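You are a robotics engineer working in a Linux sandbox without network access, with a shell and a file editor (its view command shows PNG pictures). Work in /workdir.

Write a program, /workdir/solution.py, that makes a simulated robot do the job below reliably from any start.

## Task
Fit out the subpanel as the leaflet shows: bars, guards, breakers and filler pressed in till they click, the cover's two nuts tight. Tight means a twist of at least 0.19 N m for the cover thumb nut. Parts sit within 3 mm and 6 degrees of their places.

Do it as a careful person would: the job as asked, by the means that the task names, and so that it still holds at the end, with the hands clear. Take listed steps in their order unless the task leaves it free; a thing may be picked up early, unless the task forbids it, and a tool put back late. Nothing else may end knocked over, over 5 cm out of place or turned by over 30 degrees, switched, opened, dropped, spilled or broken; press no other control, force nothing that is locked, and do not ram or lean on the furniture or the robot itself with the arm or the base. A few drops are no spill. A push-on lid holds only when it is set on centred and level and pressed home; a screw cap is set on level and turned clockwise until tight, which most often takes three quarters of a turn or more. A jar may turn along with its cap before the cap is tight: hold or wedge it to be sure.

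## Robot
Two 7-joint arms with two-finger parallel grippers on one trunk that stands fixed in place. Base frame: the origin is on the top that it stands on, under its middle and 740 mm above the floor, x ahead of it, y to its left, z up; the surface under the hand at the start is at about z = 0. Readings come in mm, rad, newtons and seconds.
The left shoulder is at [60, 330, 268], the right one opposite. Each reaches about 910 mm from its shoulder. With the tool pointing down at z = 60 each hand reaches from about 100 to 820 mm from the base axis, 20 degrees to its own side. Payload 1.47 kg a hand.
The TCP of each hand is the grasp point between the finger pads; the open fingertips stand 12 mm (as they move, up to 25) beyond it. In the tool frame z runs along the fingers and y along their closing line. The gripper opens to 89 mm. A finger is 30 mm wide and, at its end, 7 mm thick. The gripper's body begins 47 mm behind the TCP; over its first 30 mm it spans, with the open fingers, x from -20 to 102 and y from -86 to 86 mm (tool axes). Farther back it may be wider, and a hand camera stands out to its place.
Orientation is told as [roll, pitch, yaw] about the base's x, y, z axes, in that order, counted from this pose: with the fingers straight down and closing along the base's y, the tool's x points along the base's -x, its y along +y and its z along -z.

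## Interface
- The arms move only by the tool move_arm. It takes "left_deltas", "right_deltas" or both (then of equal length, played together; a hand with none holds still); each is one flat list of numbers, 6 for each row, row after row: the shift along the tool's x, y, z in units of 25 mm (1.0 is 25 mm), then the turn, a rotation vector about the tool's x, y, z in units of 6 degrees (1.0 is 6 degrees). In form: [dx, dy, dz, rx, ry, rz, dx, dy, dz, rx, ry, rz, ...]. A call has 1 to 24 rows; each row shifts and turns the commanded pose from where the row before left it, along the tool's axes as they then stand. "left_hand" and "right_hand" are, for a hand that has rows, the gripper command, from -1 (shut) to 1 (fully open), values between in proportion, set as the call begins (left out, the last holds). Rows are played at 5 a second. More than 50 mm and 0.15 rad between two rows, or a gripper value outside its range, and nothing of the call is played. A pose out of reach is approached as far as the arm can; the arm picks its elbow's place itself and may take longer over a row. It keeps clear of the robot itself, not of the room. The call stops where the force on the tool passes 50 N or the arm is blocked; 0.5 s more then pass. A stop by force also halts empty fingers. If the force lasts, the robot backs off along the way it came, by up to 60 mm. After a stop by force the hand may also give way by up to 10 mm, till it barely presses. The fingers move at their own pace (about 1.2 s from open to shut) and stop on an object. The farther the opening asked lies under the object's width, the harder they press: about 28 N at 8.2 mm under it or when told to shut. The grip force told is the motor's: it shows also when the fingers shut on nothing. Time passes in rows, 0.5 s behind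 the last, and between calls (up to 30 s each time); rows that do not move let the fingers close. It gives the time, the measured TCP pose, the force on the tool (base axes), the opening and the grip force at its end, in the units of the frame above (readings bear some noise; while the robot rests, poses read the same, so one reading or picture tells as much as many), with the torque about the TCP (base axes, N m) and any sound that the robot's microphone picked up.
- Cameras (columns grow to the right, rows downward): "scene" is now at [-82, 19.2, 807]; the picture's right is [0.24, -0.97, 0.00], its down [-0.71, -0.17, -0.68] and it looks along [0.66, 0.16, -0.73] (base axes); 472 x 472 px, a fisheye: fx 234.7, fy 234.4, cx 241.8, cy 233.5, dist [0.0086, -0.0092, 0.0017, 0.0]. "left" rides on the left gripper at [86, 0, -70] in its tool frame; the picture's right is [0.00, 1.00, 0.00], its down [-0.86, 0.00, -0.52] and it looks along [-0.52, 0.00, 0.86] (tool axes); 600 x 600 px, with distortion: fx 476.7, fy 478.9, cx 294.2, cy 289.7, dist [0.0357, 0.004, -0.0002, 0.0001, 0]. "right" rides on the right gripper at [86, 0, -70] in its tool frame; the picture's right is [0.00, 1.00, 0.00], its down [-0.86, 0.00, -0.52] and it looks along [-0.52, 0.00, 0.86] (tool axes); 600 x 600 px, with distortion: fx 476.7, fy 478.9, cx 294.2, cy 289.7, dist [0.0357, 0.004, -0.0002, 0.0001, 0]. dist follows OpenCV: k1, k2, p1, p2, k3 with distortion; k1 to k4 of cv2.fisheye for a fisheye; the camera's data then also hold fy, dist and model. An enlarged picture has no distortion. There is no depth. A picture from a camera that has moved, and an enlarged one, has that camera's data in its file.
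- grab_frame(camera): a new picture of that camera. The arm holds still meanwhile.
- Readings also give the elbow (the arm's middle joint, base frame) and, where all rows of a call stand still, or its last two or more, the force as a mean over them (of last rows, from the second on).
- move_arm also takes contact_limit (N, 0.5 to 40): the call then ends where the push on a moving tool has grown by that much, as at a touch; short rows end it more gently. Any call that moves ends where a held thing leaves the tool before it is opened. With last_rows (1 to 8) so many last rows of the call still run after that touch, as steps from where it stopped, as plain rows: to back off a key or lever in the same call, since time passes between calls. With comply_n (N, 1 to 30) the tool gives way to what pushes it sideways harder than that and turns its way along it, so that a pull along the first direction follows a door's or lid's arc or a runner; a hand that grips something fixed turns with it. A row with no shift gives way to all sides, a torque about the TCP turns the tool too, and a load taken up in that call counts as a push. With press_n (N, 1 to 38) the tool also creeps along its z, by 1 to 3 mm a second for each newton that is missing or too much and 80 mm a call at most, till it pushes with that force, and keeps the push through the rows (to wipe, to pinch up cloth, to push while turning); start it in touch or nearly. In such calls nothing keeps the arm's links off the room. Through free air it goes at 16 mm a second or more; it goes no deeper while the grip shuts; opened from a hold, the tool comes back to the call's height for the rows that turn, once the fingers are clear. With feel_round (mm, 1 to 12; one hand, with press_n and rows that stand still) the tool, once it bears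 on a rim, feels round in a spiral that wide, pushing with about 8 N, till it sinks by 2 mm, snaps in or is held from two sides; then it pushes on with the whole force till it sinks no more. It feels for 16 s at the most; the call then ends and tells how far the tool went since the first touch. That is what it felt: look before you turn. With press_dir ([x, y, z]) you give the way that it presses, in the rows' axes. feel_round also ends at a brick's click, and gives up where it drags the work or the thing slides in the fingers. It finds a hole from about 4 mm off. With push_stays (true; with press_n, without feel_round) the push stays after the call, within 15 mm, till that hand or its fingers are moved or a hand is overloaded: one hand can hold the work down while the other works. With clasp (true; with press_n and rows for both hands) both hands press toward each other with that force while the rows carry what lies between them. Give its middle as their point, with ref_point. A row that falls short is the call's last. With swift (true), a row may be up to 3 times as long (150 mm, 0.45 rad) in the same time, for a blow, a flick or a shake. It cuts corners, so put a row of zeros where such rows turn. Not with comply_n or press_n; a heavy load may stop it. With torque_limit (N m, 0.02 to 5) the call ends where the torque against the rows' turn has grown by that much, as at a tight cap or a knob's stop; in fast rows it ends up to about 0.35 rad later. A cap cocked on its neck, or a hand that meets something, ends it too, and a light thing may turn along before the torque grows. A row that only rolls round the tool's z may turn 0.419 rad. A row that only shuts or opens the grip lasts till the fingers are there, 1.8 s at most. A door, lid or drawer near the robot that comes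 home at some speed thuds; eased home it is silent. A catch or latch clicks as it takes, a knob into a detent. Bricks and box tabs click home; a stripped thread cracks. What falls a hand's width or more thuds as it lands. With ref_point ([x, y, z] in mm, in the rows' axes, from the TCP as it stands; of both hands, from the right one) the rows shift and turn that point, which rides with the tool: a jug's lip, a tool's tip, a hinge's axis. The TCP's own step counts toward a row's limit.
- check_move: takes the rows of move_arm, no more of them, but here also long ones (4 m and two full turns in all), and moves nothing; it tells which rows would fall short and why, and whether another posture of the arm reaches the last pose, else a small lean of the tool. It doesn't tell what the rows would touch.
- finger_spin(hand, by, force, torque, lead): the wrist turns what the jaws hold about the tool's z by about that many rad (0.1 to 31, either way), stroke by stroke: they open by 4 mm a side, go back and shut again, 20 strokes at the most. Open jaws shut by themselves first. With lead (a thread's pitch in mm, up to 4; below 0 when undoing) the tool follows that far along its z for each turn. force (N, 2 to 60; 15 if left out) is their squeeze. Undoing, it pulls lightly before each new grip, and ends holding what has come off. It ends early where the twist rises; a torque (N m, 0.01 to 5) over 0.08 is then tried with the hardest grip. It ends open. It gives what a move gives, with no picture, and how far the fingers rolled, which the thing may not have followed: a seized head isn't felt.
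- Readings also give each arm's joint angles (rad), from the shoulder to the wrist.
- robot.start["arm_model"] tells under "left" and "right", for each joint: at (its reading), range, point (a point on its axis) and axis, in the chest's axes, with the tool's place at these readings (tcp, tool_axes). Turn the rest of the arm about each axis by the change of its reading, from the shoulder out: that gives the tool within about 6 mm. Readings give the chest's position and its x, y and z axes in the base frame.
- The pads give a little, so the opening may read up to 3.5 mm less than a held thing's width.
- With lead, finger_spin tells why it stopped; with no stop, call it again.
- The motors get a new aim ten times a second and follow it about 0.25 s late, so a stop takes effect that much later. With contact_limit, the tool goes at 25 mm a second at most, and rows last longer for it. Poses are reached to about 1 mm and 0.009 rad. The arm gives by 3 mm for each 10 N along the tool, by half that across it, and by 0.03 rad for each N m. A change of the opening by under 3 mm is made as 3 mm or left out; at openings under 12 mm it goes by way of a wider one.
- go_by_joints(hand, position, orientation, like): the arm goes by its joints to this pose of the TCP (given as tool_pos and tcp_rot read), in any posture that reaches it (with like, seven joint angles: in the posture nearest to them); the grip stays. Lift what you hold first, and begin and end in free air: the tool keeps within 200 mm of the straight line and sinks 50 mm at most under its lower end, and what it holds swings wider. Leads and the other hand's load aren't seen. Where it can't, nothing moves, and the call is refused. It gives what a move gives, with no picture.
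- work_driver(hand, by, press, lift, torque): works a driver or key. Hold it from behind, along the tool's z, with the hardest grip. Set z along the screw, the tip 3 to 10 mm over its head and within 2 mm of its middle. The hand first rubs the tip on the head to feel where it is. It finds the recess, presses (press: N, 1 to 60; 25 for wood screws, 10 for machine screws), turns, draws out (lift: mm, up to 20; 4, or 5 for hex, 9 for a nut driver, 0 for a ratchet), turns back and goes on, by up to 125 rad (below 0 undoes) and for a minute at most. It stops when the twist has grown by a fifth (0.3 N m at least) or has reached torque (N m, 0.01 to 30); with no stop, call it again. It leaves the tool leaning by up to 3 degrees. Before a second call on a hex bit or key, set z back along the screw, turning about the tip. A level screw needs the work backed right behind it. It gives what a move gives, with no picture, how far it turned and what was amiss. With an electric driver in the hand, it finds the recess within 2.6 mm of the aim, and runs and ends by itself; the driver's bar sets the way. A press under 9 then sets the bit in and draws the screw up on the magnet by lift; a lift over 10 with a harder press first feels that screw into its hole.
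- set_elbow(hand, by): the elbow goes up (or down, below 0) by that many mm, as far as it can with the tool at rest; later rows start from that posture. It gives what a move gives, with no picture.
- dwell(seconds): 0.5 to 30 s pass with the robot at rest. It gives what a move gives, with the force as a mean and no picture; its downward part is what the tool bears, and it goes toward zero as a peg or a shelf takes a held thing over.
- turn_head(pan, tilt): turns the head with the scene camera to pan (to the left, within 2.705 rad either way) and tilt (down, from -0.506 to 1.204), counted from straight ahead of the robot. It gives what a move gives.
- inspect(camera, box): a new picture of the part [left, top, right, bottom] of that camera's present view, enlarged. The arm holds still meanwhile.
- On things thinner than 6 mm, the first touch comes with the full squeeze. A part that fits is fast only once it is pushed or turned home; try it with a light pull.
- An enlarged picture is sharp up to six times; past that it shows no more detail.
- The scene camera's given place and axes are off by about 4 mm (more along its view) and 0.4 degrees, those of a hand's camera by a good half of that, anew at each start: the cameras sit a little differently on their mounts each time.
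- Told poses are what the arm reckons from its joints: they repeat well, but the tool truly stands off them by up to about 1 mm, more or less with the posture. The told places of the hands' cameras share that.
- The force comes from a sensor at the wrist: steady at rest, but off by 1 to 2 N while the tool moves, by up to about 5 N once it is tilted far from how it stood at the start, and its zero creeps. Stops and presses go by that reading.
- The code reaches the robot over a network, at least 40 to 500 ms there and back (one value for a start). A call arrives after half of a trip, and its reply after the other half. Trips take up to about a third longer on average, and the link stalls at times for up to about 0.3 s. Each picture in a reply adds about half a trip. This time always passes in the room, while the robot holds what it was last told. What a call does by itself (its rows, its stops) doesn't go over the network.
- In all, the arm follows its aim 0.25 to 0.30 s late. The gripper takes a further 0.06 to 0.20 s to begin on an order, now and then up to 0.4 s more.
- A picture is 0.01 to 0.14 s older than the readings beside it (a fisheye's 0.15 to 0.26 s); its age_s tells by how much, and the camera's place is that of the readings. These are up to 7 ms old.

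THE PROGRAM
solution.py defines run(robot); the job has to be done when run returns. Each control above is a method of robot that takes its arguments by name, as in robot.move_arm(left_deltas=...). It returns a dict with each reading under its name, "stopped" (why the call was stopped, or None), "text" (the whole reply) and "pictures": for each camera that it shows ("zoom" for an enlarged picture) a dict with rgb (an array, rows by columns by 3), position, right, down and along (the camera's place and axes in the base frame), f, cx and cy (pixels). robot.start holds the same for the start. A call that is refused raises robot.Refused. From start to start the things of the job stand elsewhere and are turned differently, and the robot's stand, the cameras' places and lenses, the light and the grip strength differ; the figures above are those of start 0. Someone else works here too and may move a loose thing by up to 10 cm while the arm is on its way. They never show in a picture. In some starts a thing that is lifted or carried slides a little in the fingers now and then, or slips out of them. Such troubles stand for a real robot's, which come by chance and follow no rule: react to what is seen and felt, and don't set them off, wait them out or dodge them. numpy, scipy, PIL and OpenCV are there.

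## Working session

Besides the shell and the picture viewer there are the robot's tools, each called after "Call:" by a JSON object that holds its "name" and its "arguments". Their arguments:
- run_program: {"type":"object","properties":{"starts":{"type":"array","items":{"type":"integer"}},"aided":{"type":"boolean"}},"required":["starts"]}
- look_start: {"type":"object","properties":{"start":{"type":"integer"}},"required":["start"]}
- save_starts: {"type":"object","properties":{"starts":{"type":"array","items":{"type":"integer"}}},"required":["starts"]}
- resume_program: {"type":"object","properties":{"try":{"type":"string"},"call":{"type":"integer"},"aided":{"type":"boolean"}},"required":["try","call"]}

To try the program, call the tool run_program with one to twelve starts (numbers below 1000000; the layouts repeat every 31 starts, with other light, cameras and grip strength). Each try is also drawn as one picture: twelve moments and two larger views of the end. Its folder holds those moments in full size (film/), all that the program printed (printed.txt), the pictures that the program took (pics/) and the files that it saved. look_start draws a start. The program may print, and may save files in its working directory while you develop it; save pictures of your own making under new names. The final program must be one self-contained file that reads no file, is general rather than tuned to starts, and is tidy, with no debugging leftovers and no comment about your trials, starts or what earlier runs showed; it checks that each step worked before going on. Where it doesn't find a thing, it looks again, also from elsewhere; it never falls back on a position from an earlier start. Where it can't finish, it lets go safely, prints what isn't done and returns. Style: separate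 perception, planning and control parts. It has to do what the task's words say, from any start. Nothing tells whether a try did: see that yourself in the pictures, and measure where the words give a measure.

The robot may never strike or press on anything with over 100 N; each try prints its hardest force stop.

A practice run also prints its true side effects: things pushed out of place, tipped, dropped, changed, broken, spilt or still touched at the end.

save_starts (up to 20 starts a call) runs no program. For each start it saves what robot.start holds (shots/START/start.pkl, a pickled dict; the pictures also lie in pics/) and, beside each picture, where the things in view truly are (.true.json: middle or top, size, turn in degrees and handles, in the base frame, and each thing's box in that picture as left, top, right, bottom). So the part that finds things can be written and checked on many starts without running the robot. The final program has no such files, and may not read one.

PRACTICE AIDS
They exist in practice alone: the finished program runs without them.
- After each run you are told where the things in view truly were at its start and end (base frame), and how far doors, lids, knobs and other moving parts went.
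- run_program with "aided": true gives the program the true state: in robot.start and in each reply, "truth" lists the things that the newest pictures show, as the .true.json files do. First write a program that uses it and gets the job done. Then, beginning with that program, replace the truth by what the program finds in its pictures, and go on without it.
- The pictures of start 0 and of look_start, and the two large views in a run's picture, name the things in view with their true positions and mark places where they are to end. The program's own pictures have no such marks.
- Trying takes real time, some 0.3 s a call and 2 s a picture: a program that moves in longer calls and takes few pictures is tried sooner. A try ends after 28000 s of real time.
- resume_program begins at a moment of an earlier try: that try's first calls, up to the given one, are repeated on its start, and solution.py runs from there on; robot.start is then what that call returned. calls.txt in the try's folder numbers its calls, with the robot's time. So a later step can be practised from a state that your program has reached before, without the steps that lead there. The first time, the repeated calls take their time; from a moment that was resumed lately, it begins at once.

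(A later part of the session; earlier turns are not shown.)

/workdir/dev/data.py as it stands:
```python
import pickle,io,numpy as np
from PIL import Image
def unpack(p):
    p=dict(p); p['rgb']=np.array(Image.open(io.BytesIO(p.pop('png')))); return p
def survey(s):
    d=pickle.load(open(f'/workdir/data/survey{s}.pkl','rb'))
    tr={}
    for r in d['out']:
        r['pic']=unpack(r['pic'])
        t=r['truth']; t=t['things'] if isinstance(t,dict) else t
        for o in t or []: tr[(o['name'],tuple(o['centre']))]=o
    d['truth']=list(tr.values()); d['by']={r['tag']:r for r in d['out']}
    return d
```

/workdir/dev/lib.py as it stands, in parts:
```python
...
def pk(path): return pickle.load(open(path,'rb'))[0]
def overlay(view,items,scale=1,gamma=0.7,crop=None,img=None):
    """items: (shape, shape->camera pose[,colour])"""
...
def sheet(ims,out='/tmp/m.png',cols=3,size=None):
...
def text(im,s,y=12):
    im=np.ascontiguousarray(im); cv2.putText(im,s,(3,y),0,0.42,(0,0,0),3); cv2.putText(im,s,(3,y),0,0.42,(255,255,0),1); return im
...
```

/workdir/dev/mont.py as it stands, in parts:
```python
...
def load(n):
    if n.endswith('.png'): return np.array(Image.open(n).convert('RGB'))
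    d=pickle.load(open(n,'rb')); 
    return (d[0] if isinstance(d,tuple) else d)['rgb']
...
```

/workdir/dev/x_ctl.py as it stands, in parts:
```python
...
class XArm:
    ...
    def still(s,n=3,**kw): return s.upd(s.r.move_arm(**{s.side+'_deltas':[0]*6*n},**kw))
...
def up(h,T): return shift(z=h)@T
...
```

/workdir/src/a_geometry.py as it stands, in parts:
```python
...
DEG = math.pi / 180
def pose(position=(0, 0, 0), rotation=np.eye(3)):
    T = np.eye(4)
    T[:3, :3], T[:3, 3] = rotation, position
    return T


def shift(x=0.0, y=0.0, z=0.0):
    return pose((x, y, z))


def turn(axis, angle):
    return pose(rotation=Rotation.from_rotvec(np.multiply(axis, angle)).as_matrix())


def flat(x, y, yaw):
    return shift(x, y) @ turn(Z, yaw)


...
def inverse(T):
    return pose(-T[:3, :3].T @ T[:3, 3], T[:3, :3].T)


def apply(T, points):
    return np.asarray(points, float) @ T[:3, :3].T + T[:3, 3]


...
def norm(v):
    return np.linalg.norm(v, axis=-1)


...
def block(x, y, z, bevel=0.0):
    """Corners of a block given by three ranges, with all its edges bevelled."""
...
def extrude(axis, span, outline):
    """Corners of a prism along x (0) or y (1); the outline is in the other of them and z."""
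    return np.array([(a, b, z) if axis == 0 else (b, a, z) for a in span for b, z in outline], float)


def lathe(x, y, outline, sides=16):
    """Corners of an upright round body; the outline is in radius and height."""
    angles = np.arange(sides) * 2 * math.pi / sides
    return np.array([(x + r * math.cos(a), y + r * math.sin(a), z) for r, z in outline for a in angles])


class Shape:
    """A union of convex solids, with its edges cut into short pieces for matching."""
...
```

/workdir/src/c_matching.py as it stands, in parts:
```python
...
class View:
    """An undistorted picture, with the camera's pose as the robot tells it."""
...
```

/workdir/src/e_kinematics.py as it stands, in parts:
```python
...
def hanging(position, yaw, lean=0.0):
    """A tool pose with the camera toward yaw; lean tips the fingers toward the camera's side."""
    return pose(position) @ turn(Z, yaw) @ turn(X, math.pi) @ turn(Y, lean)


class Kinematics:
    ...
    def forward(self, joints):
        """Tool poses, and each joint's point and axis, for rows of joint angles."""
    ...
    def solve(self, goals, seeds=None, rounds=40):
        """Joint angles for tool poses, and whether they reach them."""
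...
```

```bash
cd /workdir; cat > /tmp/a1.py <<'E'
import sys; sys.path.insert(0,'/workdir/dev')
from lib import *
from data import survey
d=survey(3)
print(list(d['by']))
for o in d['truth']: print({k:v for k,v in o.items() if k not in('box','in_picture')})
ims=[text(d['by'][t]['pic']['rgb'].copy(),t) for t in d['by']]
sheet(ims,cols=4,size=400)
E
python3 /tmp/a1.py
```

```text
['right35', 'right-10', 'left-75', 'left-25', 'left25', 'left65', 'left105', 'scene', 'zoom']
{'name': 'subpanel cover', 'centre': [287.0, -370.0, 11.0], 'size': [274.0, 194.0, 22.0], 'yaw': -168.0, 'tilt': 0, 'foot_top_z': [0.0, 22.0]}
{'name': 'neutral bar', 'centre': [334.0, 186.0, 7.0], 'size': [100.0, 13.0, 16.0], 'yaw': -69.0, 'tilt': 90, 'foot_top_z': [0.0, 13.0]}
{'name': 'ground bar', 'centre': [476.0, 26.0, 7.0], 'size': [72.0, 13.0, 16.0], 'yaw': -124.0, 'tilt': 90, 'foot_top_z': [0.0, 13.0]}
{'name': 'lug guard', 'centre': [183.0, 19.0, 10.0], 'size': [22.0, 22.0, 19.0], 'yaw': 153.0, 'tilt': 0, 'foot_top_z': [0.0, 19.0]}
{'name': 'lug guard', 'centre': [487.0, 386.0, 10.0], 'size': [22.0, 22.0, 19.0], 'yaw': 178.0, 'tilt': 0, 'foot_top_z': [0.0, 19.0]}
{'name': 'main breaker', 'centre': [466.0, 164.0, 25.0], 'size': [50.0, 72.0, 73.0], 'yaw': -29.0, 'tilt': 90, 'foot_top_z': [0.0, 50.0]}
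{'name': 'blue-handled breaker', 'centre': [444.0, 282.0, 12.0], 'size': [24.0, 72.0, 73.0], 'yaw': -156.0, 'tilt': 90, 'foot_top_z': [0.0, 24.0]}
{'name': 'red-handled breaker', 'centre': [308.0, 407.0, 12.0], 'size': [24.0, 72.0, 73.0], 'yaw': 15.0, 'tilt': 90, 'foot_top_z': [0.0, 24.0]}
{'name': 'red-handled breaker', 'centre': [470.0, -89.0, 12.0], 'size': [24.0, 72.0, 73.0], 'yaw': 97.0, 'tilt': 90, 'foot_top_z': [0.0, 24.0]}
{'name': 'blue-handled breaker', 'centre': [39.0, 200.0, 12.0], 'size': [24.0, 72.0, 73.0], 'yaw': 161.0, 'tilt': 90, 'foot_top_z': [0.0, 24.0]}
{'name': 'ground fault breaker', 'centre': [627.0, 287.0, 12.0], 'size': [24.0, 72.0, 73.0], 'yaw': 167.0, 'tilt': 90, 'foot_top_z': [0.0, 24.0]}
{'name': 'filler plate', 'centre': [144.0, 121.0, 9.0], 'size': [24.0, 52.0, 18.0], 'yaw': 64.0, 'tilt': 0, 'foot_top_z': [0.0, 18.0]}
{'name': 'blue pex pipe', 'centre': [380.0, -560.0, 53.0], 'size': [15.0, 15.0, 90.0], 'yaw': -90.0, 'tilt': 0, 'foot_top_z': [8.0, 98.0]}
{'name': 'red pex pipe', 'centre': [380.0, -610.0, 53.0], 'size': [15.0, 15.0, 90.0], 'yaw': -90.0, 'tilt': 0, 'foot_top_z': [8.0, 98.0]}
{'name': 'pipe stopper', 'centre': [320.0, -560.0, 26.0], 'size': [21.0, 21.0, 27.0], 'yaw': -90.0, 'tilt': 0, 'foot_top_z': [12.0, 39.0]}
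{'name': 'cover thumb nut', 'centre': [192.0, 283.0, 7.0], 'size': [22.0, 22.0, 14.0], 'yaw': 35.0, 'tilt': 0, 'foot_top_z': [0.0, 14.0]}
{'name': 'cover thumb nut', 'centre': [250.0, 312.0, 7.0], 'size': [22.0, 22.0, 14.0], 'yaw': -10.0, 'tilt': 0, 'foot_top_z': [0.0, 14.0]}
```

View /tmp/m.png

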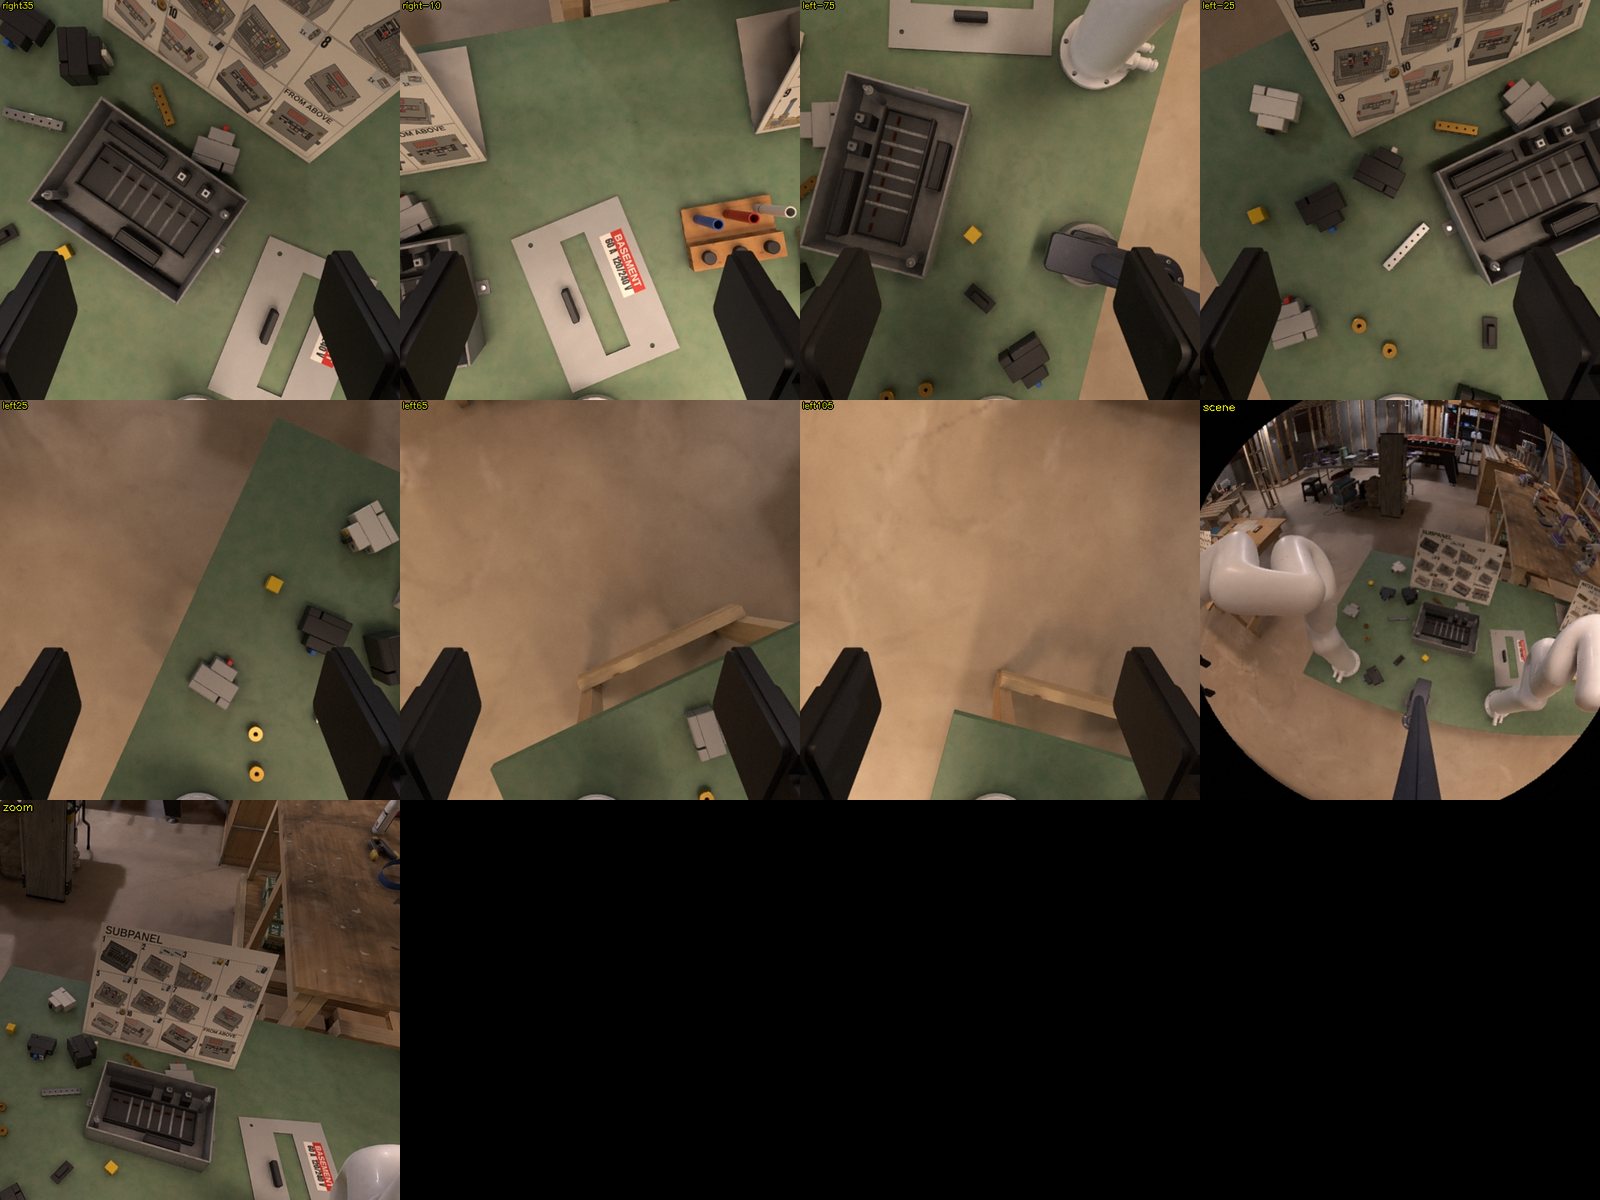

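```bash
cd /workdir; cat > /tmp/a2.py <<'E'
import sys; sys.path.insert(0,'/workdir/dev')
from lib import *
from data import survey
from collections import Counter
rest=Counter()
short={'neutral bar':'N','ground bar':'G','lug guard':'y','main breaker':'M','blue-handled breaker':'b','red-handled breaker':'r','ground fault breaker':'F','filler plate':'f','cover thumb nut':'n','subpanel cover':'C'}
for s in range(31):
    d=survey(s); out=[]
    for o in sorted(d['truth'],key=lambda o:o['name']):
        if o['name'] in short:
            rest[(o['name'],o['tilt'],round(o['foot_top_z'][0]),round(o['foot_top_z'][1]))]+=1
            out.append(short[o['name']]+('%d,%d'%tuple(o['centre'][:2])))
    print(s,len(out),' '.join(out))
for k,v in sorted(rest.items()): print(k,v)
E
python3 /tmp/a2.py
```

```text
0 14 b258,755 b152,592 n339,863 n165,785 f265,867 G184,887 F370,713 y151,502 y446,436 M581,750 N523,906 r435,873 r468,735 C248,107
1 14 b512,749 b271,758 n335,616 n184,297 f141,391 G40,609 F360,523 y466,642 y433,546 M462,376 N158,791 r373,742 r416,858 C265,33
2 14 b424,347 b321,519 n217,307 n376,199 f138,420 G25,98 F487,-3 y311,220 y482,221 M482,132 N604,394 r277,399 r434,484 C328,-303
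3 14 b444,282 b39,200 n192,283 n250,312 f144,121 G476,26 F627,287 y183,19 y487,386 M466,164 N334,186 r308,407 r470,-89 C287,-370
4 14 b192,849 b520,715 n20,812 n317,720 f421,745 G248,604 F400,843 y168,551 y451,507 M378,652 N46,450 r294,803 r36,684 C281,89
5 14 b459,340 b537,689 n501,258 n375,723 f42,664 G148,345 F277,480 y200,350 y405,627 M158,658 N575,579 r97,448 r416,488 C303,-96
6 14 b295,598 b396,600 n216,762 n256,711 f53,802 G409,814 F561,828 y-1,643 y28,701 M384,714 N173,638 r121,478 r421,486 C299,71
7 14 b420,326 b496,220 n214,401 n237,352 f294,257 G362,125 F493,83 y206,-37 y277,158 M542,347 N331,458 r382,216 r115,198 C334,-336
8 14 b364,326 b436,469 n267,283 n291,440 f460,373 G480,63 F144,179 y392,239 y349,462 M480,156 N169,283 r579,381 r128,457 C347,-243
9 14 b265,556 b152,818 n40,511 n178,285 f124,552 G486,366 F573,746 y424,706 y198,684 M494,639 N293,671 r395,785 r440,534 C220,88
10 14 b343,742 b427,840 n279,535 n321,870 f336,608 G164,345 F501,453 y407,547 y510,847 M461,626 N130,599 r449,737 r95,483 C461,6
11 14 b109,505 b262,527 n285,443 n186,304 f230,634 G439,722 F476,324 y337,447 y388,427 M562,562 N108,660 r328,643 r455,568 C217,-43
12 14 b524,698 b399,593 n475,280 n169,707 f152,439 G392,516 F467,157 y216,461 y275,591 M547,569 N410,448 r360,709 r111,627 C341,-51
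13 14 b444,327 b463,214 n472,40 n296,283 f157,476 G460,544 F318,373 y449,443 y179,553 M547,483 N175,291 r286,501 r54,147 C340,-249
14 14 b432,332 b361,615 n68,484 n477,426 f318,407 G542,482 F58,611 y430,420 y382,453 M460,631 N203,639 r287,504 r221,395 C333,-169
15 14 b254,607 b411,543 n158,702 n327,584 f90,784 G122,444 F2,673 y262,708 y224,816 M369,694 N10,507 r491,896 r350,842 C286,122
16 14 b438,264 b367,528 n478,150 n365,216 f267,525 G147,209 F170,478 y136,70 y521,371 M398,378 N310,392 r576,493 r292,255 C282,-274
17 14 b137,-110 b313,98 n471,-245 n231,54 f213,154 G341,202 F49,194 y624,197 y187,221 M478,42 N456,164 r248,383 r456,346 C311,-474
18 14 b138,-30 b333,401 n153,106 n534,338 f218,455 G547,245 F471,-7 y404,304 y473,69 M185,268 N412,183 r299,174 r220,-12 C298,-392
19 14 b191,99 b545,173 n289,105 n545,282 f278,317 G361,69 F121,208 y211,299 y201,-142 M366,257 N413,351 r435,142 r435,38 C294,-475
20 14 b316,751 b29,656 n224,578 n469,279 f515,624 G188,336 F415,752 y401,557 y492,371 M474,483 N338,540 r217,481 r343,448 C322,-62
21 14 b301,315 b171,175 n169,-259 n254,100 f607,158 G481,-14 F388,85 y389,194 y445,194 M413,317 N278,188 r646,256 r464,-149 C277,-417
22 14 b303,360 b410,88 n173,122 n194,-150 f505,194 G259,79 F166,13 y392,198 y169,249 M620,205 N68,152 r401,308 r295,228 C313,-430
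23 14 b415,619 b53,764 n323,647 n499,512 f456,749 G260,569 F349,723 y437,524 y155,741 M535,654 N144,600 r470,829 r87,472 C320,57
24 14 b257,269 b348,255 n484,256 n133,411 f114,234 G183,31 F459,485 y432,232 y219,358 M505,363 N328,478 r394,362 r479,158 C335,-260
25 14 b51,644 b226,622 n168,473 n201,521 f150,824 G599,750 F384,653 y524,642 y415,736 M469,541 N303,619 r324,780 r467,309 C244,54
26 14 b469,523 b493,674 n194,293 n410,771 f106,521 G478,289 F588,576 y342,551 y126,696 M466,419 N137,432 r257,656 r357,646 C264,-76
27 14 b512,617 b513,723 n226,720 n207,232 f81,600 G161,542 F130,229 y466,373 y343,551 M547,503 N280,593 r342,758 r219,446 C250,-85
28 14 b353,96 b411,215 n303,220 n511,171 f213,128 G192,32 F485,-73 y272,54 y413,297 M500,342 N51,182 r486,82 r201,209 C319,-443
29 14 b597,192 b217,61 n169,-191 n248,176 f60,216 G425,304 F398,182 y148,198 y517,240 M450,57 N300,196 r283,378 r476,-247 C374,-483
30 14 b431,310 b444,201 n274,195 n205,142 f648,314 G493,-76 F473,444 y143,-70 y354,370 M290,462 N152,438 r169,217 r255,337 C294,-270
('blue-handled breaker', 0, 0, 73) 1
('blue-handled breaker', 90, 0, 24) 60
('blue-handled breaker', 93, 0, 28) 1
('cover thumb nut', 0, 0, 14) 62
('filler plate', 0, 0, 18) 31
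('ground bar', 90, 0, 13) 31
('ground fault breaker', 0, 0, 73) 2
('ground fault breaker', 90, 0, 24) 29
('lug guard', 0, 0, 19) 62
('main breaker', 0, 0, 73) 1
('main breaker', 90, 0, 50) 30
('neutral bar', 0, 0, 16) 1
('neutral bar', 90, 0, 13) 30
('red-handled breaker', 0, 0, 73) 3
('red-handled breaker', 90, 0, 24) 59
('subpanel cover', 0, 0, 22) 31
```

```bash
cd /workdir; ls runs/006_start3 runs/011_start3 runs/013_start3 | tr '\n' ' '; ls -t /tmp/t*.py; cat /tmp/t6.py | head -40
```

```text
runs/006_start3: blue0.pkl blue1.pkl blue2.pkl blue3.pkl box0.pkl box0_0.pkl box0_1.pkl box0_2.pkl box0_3.pkl box1.pkl box1_0.pkl box1_1.pkl box1_2.pkl box1_3.pkl box2.pkl box2_0.pkl box2_1.pkl box2_2.pkl box2_3.pkl box3.pkl box3_0.pkl box3_1.pkl box3_2.pkl box3_3.pkl box4.pkl box4_0.pkl box4_1.pkl box4_2.pkl box4_3.pkl calls.txt cover0.pkl cover1.pkl cover2.pkl film film.png gf0.pkl gf1.pkl gf2.pkl gf3.pkl guard0.pkl guard1.pkl guard2.pkl guard3.pkl main0.pkl main1.pkl main2.pkl main3.pkl neutral0.pkl neutral1.pkl neutral2.pkl neutral3.pkl nut0.pkl nut1.pkl nut2.pkl nut3.pkl pics printed.txt red0.pkl red1.pkl red2.pkl red3.pkl solution.py  runs/011_start3: calls.txt d0_all.pkl d0_b0.pkl d0_b1.pkl d0_b2.pkl d0_g0.pkl d0_g1.pkl d0_lug.pkl d0_lug2.pkl d0_n0.pkl d0_n1.pkl d0_stud2.pkl d1_all.pkl d1_b0.pkl d1_b1.pkl d1_b2.pkl d1_g0.pkl d1_g1.pkl d1_lug.pkl d1_lug2.pkl d1_n0.pkl d1_n1.pkl d1_stud.pkl d1_stud2.pkl d2_all.pkl d2_b0.pkl d2_b1.pkl d2_b2.pkl d2_g0.pkl d2_g1.pkl d2_lug.pkl d2_lug2.pkl d2_n0.pkl d2_n1.pkl d2_stud.pkl d3_all.pkl d3_b0.pkl d3_b1.pkl d3_b2.pkl d3_g0.pkl d3_g1.pkl d3_lug.pkl d3_lug2.pkl d3_n0.pkl d3_n1.pkl d4_all.pkl d4_b0.pkl d4_b1.pkl d4_b2.pkl d4_g0.pkl d4_g1.pkl d4_lug.pkl d4_lug2.pkl d4_n0.pkl d4_n1.pkl d4_stud2.pkl film film.png grip0_-0.46.pkl grip0_-1.pkl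 grip0_0.1.pkl grip0_1.pkl grip1_-0.46.pkl grip1_-1.pkl grip1_0.1.pkl grip1_1.pkl own0_-0.46.pkl own0_-1.pkl own0_0.1.pkl own0_1.pkl own1_-0.46.pkl own1_-1.pkl own1_0.1.pkl own1_1.pkl pics printed.txt solution.py  runs/013_start3: calls.txt filler1.pkl filler2.pkl filler3.pkl film film.png guard_done.pkl guard_held.pkl guard_hover.pkl guard_in.pkl guard_pre.pkl pics printed.txt solution.py /tmp/t9.py
/tmp/t8.py
/tmp/t7.py
/tmp/t6.py
/tmp/t5.py
/tmp/t4.py
/tmp/t3.py
/tmp/t2.py
/tmp/t1.py
import sys; sys.path.insert(0,'/workdir/dev')
from lib import *
from data import survey
ims=[]
for s,t in((0,'left-25'),(0,'left25'),(5,'left-75'),(9,'right35'),(12,'left-25'),(14,'left-25'),(17,'right-10'),(22,'left-75')):
    v=View(survey(s)['by'][t]['pic']); ims.append(text(overlay(v,[],gamma=1),f'{s} {t}'))
    l=np.log(cv2.GaussianBlur(v.rgb.astype(np.float32),(0,0),0.8)+8); g=l[...,1]-0.7*l[...,0]-0.3*l[...,2]
    ims.append(cv2.cvtColor(np.clip((g+0.15)*500,0,255).astype('uint8'),cv2.COLOR_GRAY2RGB))
sheet(ims,cols=4,size=450)
```

```bash
cd /workdir; cat > /tmp/a3.py <<'E'
import sys; sys.path.insert(0,'/workdir/dev')
from lib import *
ims=[]
for n in ['blue0','blue2','red0','red1','red2','gf0','gf1','gf2','main0','main2','neutral0','neutral1','neutral2','nut0','nut1','guard1']:
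    ims.append(text(overlay(View(pk(f'runs/006_start3/{n}.pkl')),[],gamma=0.7),n))
for n in ['filler1','filler2','guard_held','guard_hover']:
    ims.append(text(overlay(View(pk(f'runs/013_start3/{n}.pkl')),[],gamma=0.7),n))
sheet(ims,cols=5,size=330)
E
python3 /tmp/a3.py
```

```text
(no output)
```

View /tmp/m.png

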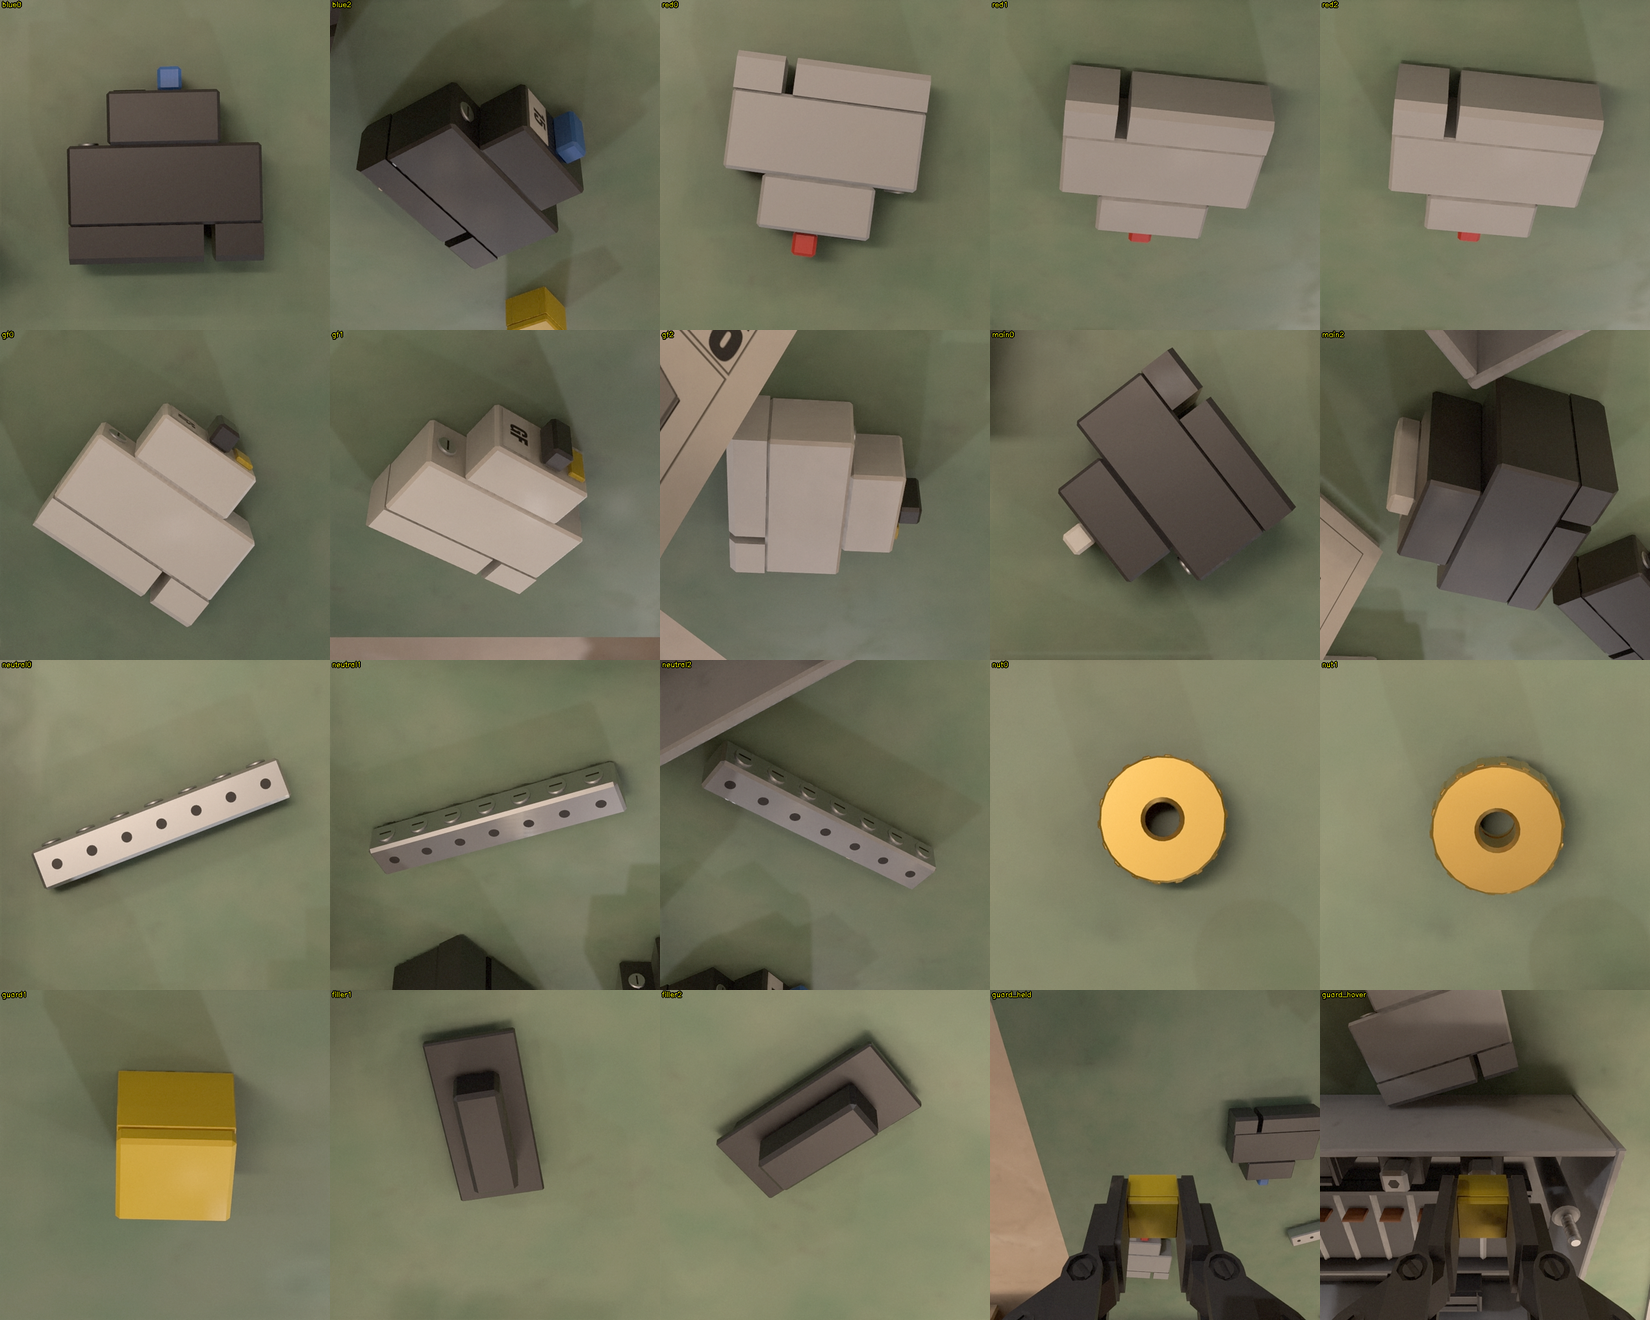

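```bash
cd /workdir; cat > /tmp/a4.py <<'E'
import sys; sys.path.insert(0,'/workdir/dev')
from lib import *
from data import survey
d=survey(3); st=d['start']
print(st.keys())
k=Kinematics(st,'left'); print(k.low,k.high)
q,ok=k.solve(hanging((500,330,100),0)); T,p,a=k.forward(q); print(q,ok); print(np.hstack([p[0],a[0]]))
for s in range(0,31,3):
    st=survey(s)['start']; print(s,st['chest position'],Kinematics(st,'left').base,st['left_tool_pos'],st['right_tool_pos'])
ims=[]
for n in ['grip0_1','grip0_-0.46','grip1_1','grip1_-0.46','own0_1','own0_-1']:
    ims.append(text(overlay(View(pk(f'runs/011_start3/{n}.pkl')),[],gamma=0.5),n))
sheet(ims,cols=3,size=450)
E
python3 /tmp/a4.py
```

```text
dict_keys(['stopped', 'text', 'clock', 'left_tool_pos', 'left_tcp_rot', 'left_ft_force', 'left_torque', 'left_width', 'left_grip_force', 'left_joint angles', 'left_elbow', 'right_tool_pos', 'right_tcp_rot', 'right_ft_force', 'right_torque', 'right_width', 'right_grip_force', 'right_joint angles', 'right_elbow', 'chest position', 'chest axes', 'head pan, tilt', 'truth', 'arm_model'])
[-2.99 -1.96 -2.99  0.01 -2.99 -1.6  -2.99] [2.99 2.   2.99 3.1  2.99 3.05 2.99]
[[0.   0.1  0.   2.33 0.   0.72 0.  ]] [ True]
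[[ 60.1  330.   267.8    0.     0.    -1.  ]
 [ 60.1  330.   267.8    0.     1.     0.  ]
 [ 88.51 329.99 559.4   -0.1    0.    -1.  ]
 [140.82 330.   554.33   0.     1.     0.  ]
 [424.12 329.92 346.83  -0.66   0.     0.75]
 [424.12 329.92 346.83  -0.     1.    -0.  ]
 [500.04 329.93 249.8   -0.    -0.     1.  ]]
0 [-0.0, 0.1, 268.0] [ 60.  330.1] [67.9, 730.3, 380.6] [462.6, 17.0, 282.6]
3 [0.1, 0.0, 267.8] [ 60.1 330. ] [419.2, 271.8, 330.3] [459.8, -55.2, 348.9]
6 [-0.2, -0.2, 268.0] [ 59.8 329.8] [68.4, 730.4, 335.1] [389.9, 37.0, 278.7]
9 [0.0, -0.1, 267.9] [ 60.  329.9] [68.4, 730.3, 351.3] [461.2, 40.7, 343.5]
12 [-0.2, 0.2, 267.9] [ 59.8 330.2] [68.6, 730.3, 294.7] [389.7, 35.2, 358.3]
15 [0.2, -0.1, 267.9] [ 60.2 329.9] [68.4, 730.4, 380.4] [387.4, 55.9, 298.3]
18 [0.2, -0.1, 267.9] [ 60.2 329.9] [412.6, 331.0, 306.9] [388.6, -47.5, 320.1]
21 [-0.1, -0.1, 268.1] [ 59.9 329.9] [372.3, 121.7, 344.0] [350.8, -174.0, 323.7]
24 [0.0, -0.0, 268.0] [ 60. 330.] [390.5, 413.7, 354.1] [462.0, 28.1, 289.3]
27 [0.1, -0.1, 268.1] [ 60.1 329.9] [68.6, 730.2, 289.6] [454.1, 88.3, 294.4]
30 [0.0, 0.1, 267.9] [ 60.  330.1] [400.1, 232.9, 321.4] [382.9, -82.3, 380.1]
```

View /tmp/m.png

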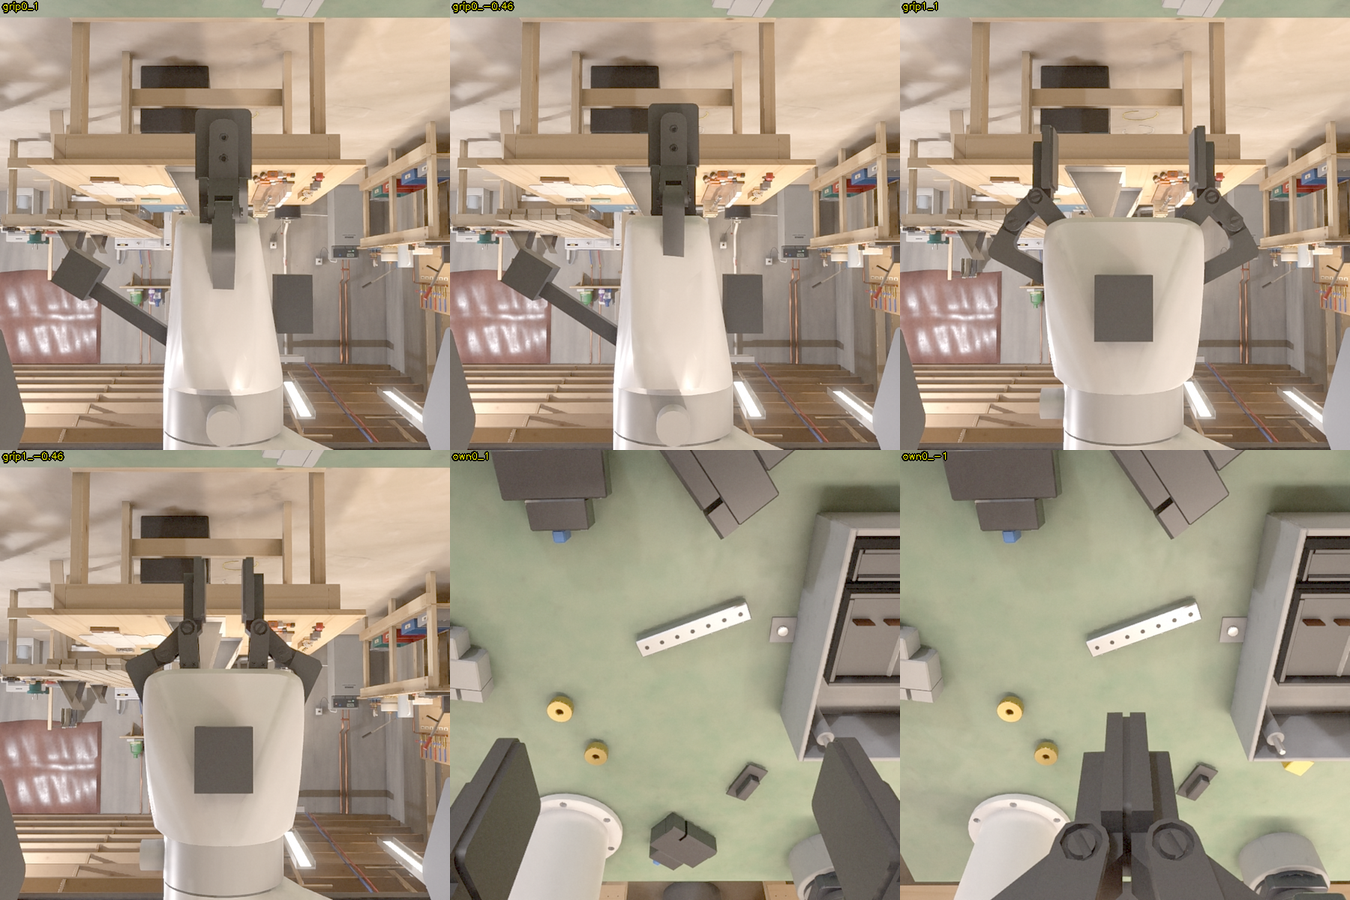

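```bash
cd /workdir; cat > src/b_models.py <<'E'


# =============================================================================
# Models: the subpanel, its parts, the leaflet's steps and the gripper.
# The box's x runs to the robot's right and its y away from the robot.
# =============================================================================

SIDES = (-1, 1)
ALL_WAYS_UP = (Z, X, -X, Y, -Y, -Z)


def span(half, middle=0.0):
    return middle - half, middle + half


class Kind:
    """A sort of thing: how it looks, how it can lie, and between which faces it can be pinched.

    painted: (paint, solid) pairs. ups: those of its axes that can point up when it lies still.
    repeat: how often it looks the same in a full turn about its z.
    pinches: (axis, block): the block's two faces across that axis take the fingers.
    """

    def __init__(self, name, painted, ups=(Z,), repeat=1, pinches=(), marks=(), piece=6.0):
        self.name, self.repeat, self.pinches = name, repeat, pinches
        self.paints = [paint for paint, _ in painted]
        self.shape = Shape([solid for _, solid in painted], piece, marks)
        self.middle = (self.shape.low + self.shape.high) / 2
        self.radius = norm(self.shape.corners - self.middle).max()
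        self.twins = [turn(Z, 2 * math.pi * k / repeat) for k in range(repeat)]
        self.rests = [self._rest(up) for up in ups]

    def _rest(self, up):
        T = turn(X, math.pi) if up[2] < 0 else turn(np.cross(up, Z), math.pi / 2)
        middle = apply(T, self.middle)
        return shift(-middle[0], -middle[1], -apply(T, self.shape.corners)[:, 2].min()) @ T

    def rest_of(self, T):
        """The number of the rest that a thing in this pose is nearest to."""
        return int(np.argmax([max((T @ twin)[2, :3] @ rest[2, :3] for twin in self.twins) for rest in self.rests]))


def breaker(name, half, body, handle, button=False):
    foot = [(-half, 14), (half, 14)] + [(s * (half - inset), z) for s in SIDES for inset, z in ((0, 2.5), (2.3, 0))]
    casing, nose = block(span(half), span(36), (14, 44), 1.2), block(span(half), span(21), (44, 64), 1.2)
    lever = block(span(half - 3), (-2, 7), (64, 73), 1.2)
    painted = [(body, extrude(1, (-36, 13.8), foot)), (body, extrude(1, (18.2, 36), foot)),
               (body, casing), (body, nose), (handle, lever)]
    if button:
        painted.append(("yellow", block(span(5), (9.5, 17.5), (64, 67), 0.6)))
    whole = block(span(half), span(36), (0, 44))
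    pinches = [(1, whole), (1, nose), (0, whole), (0, block(span(half), span(21), (0, 64)))]
    return Kind(name, painted, ALL_WAYS_UP[:5], pinches=pinches)


def bar(name, screws, paint):
    body = block(span(7 * screws + 1), span(6.5), (0, 16), 1.2)
    heads = [lathe(14 * k - 7 * (screws - 1), 0, [(3.9, 16), (3.9, 16.9)], 10) for k in range(screws)]
    kind = Kind(name, [(paint, body)] + [("", head) for head in heads], (Z, Y, X, -Z), 2,
                [(axis, body) for axis in range(3)])
    return kind


def tray(x, y, inner, floor, top, wall, lead, deep):
    """A holder on its pedestal: four walls, each with a sloping lead-in."""
    def section(middle, half, s):
        return [(middle + s * (half + out), z) for out, z in ((0, floor), (wall, floor), (wall, top), (lead, top), (0, top - deep))]
    solids = [block(span(inner[0] + wall, x), span(inner[1] + wall, y), (4, floor), 1)]
    for s in SIDES:
        solids += [extrude(0, span(inner[0], x), section(y, inner[1], s)),
                   extrude(1, span(inner[1] + wall, y), section(x, inner[0], s))]
    return solids


def bay(number):
    return (number - 4.5) * 25.4


RIM = 66.0
HOLDERS, LUGS, STUDS = [(35, -66), (-60, 66)], [(30, 66), (75, 66)], [(116, 56), (-116, -70)]


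def box():
    solids = [block(span(131), span(91), (0, 4))]
    for s in SIDES:
        solids += [block(span(135), (s * 91, s * 95), (0, RIM + 0.3)), block((s * 131, s * 135), span(91), (0, RIM + 0.3)),
                   block((s * 135, s * 157), span(11), (0, 3))]
    solids += tray(0, 0, (101.9, 36.6), 19, 30, 5, 2, 3)
    solids += [extrude(1, span(36.6), [(bay(k + 0.5) + dx, z) for dx, z in ((-2.45, 19), (2.45, 19), (0, 21.6))]) for k in range(2, 8)]
    solids += [extrude(0, span(7, bay(k)), [(14.75, 19), (17.25, 19), (17.25, 28), (16, 31), (14.75, 28)]) for k in range(1, 9)]
    for (x, y), half in zip(HOLDERS, (36.5, 50.5)):
        solids += tray(x, y, (half, 7), 37, 41, 3.5, 1.8, 2)
    for x, y in LUGS:
        solids += [block(span(12, x), span(12, y), (4, 39), 1),
                   np.vstack([block(span(a, x), span(b, y), (39, top)) for a, b, top in ((7, 5, 51), (5, 7, 51), (5, 5, 53))])]
    for x, y in STUDS:
        solids += [lathe(x, y, [(7, 4), (7, RIM)]), lathe(x, y, [(3, RIM), (3, 82), (2, 83)])]
    return Kind("box", [("steel", solid) for solid in solids], piece=7.93)


def cover():
    plate = [block(span(137), (s * 22.2, s * 97), (0, 2)) for s in SIDES] + [block((s * 103, s * 137), span(22.2), (0, 2)) for s in SIDES]
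    handle = block(span(27), (-50, -38), (2, 22), 1.2)
    holes = [lathe(x, y, [(4, 2)], 12) for x, y in STUDS]
    marks = [(ring[k - 1], ring[k], Z) for ring in holes for k in range(12)]
    return Kind("cover", [("grey", solid) for solid in plate] + [("dark", handle)], pinches=[(1, handle)], marks=marks, piece=9.0)


def guard():
    walls = [block(span(11), (s * 7.4, s * 11), (0, 15)) for s in SIDES] + [block((s * 7.4, s * 11), span(7.4), (0, 15)) for s in SIDES]
    painted = [("yellow", solid) for solid in walls + [block(span(11), span(11), (15, 19), 0.9)]]
    return Kind("guard", painted, (Z, X, -Z), 4, [(axis, block(span(11), span(11), (0, 19))) for axis in (0, 1)], piece=5.0)


def nut():
    marks = [(ring[k - 1], ring[k], normal) for z, normal in ((0, -Z), (14, Z)) for ring in [lathe(0, 0, [(3.5, z)], 10)] for k in range(10)]
    return Kind("nut", [("brass", lathe(0, 0, [(11, 0), (11, 14)], 24))], (Z, X), 24,
                [(1, block(span(4), span(11), (0, 14)))], marks)


def filler():
    plug, handle = block(span(10.5), span(21.6), (0, 6)), block(span(6), span(16), (8, 18), 1.2)
    painted = [("dark", plug), ("dark", block(span(12), span(26), (6, 8))), ("dark", handle)]
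    return Kind("filler", painted, (Z, X, -Z), 2, [(0, handle), (1, handle), (1, block(span(12), span(26), (3, 11)))], piece=5.0)


BOX, COVER, GUARD, NUT, FILLER = box(), cover(), guard(), nut(), filler()
GROUND_BAR, NEUTRAL_BAR = bar("ground bar", 5, "brass"), bar("neutral bar", 7, "silver")
MAIN = breaker("main breaker", 25, "dark", "white")
BLUE = breaker("blue breaker", 12, "dark", "blue")
RED = breaker("red breaker", 12, "grey", "red")
FAULT = breaker("ground fault breaker", 12, "white", "dark", button=True)
LEAFLET = Kind("leaflet", [("white", extrude(0, span(210), [(-96, 0), (-92, 0), (0, 265), (4, 265)])),
                           ("grey", block(span(210), (-92, 96), (0, 4)))], piece=20.0)
PARTS = [GROUND_BAR, NEUTRAL_BAR, GUARD, MAIN, BLUE, RED, FAULT, NUT, FILLER]

WIDEST = 89.0
PAD = 15.5  # half the width of a finger


def fingertip(width):
    """How far the fingertips stand beyond the TCP at this opening."""
    return math.sqrt(55 ** 2 - (width / 2 - 8.9) ** 2) - 29.5


def fingers(width):
    tip, inner = fingertip(width), width / 2
    solids = []
    for s in SIDES:
        solids += [block(span(PAD), (s * inner, s * (inner + 7)), (tip - 42, tip)),
                   block(span(8.5), (s * (inner + 7), s * (inner + 13)), (tip - 46, tip - 10))]
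    return solids


def hand(width):
    """The gripper behind its fingers, with its camera."""
    tip, inner = fingertip(width), width / 2
    link = [(inner + 5, tip - 42), (inner + 16, tip - 40), (inner + 38, tip - 60), (inner + 48, tip - 76), (inner + 36, tip - 86), (inner, tip - 70)]
    camera = block((73, 117), span(14), (-100, -62))
    return [extrude(0, span(12), [(s * y, z) for y, z in link]) for s in SIDES] + [
        np.vstack([block(span(22), span(50), (-60, -47)), block(span(38), span(45), (-150, -130))]),
        block((-58, -32), span(16), (-120, -82)), camera, np.vstack([block((80, 95), span(8), (-100, -85)), block((30, 40), span(8), (-135, -120))])]
E
cat > /tmp/a5.py <<'E'
import sys; sys.path.insert(0,'/workdir/dev')
import time; t=time.time()
from lib import *
print(time.time()-t)
from data import survey
ims=[]
for n,w in (('own0_1',89),('own0_-1',0),('own0_0.1',49)):
    p,_,e=pickle.load(open(f'runs/011_start3/{n}.pkl','rb'))[:3]
    v=View(p); 
    T=v.told@inverse(pose((86,0,-70),np.array([[0,1,0],[-.856,0,-.517],[-.517,0,.856]]).T))
    ims.append(overlay(v,[(Shape(fingers(w)+hand(w)[:2]),inverse(v.told)@T)],gamma=0.5))
d=survey(3)
for t in('right35','right-10','left-25'):
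    v=View(d['by'][t]['pic']); B=flat(329.1,-40.6,-89.65*DEG)
    ims.append(overlay(v,[(BOX.shape,inverse(v.told)@B),(COVER.shape,inverse(v.told)@flat(287,-370,-168*DEG)),(LEAFLET.shape,inverse(v.told)@flat(620,-40,-90*DEG))]))
sheet(ims,cols=3,size=560)
E
python3 /tmp/a5.py
```

```text
0.6672670841217041
```

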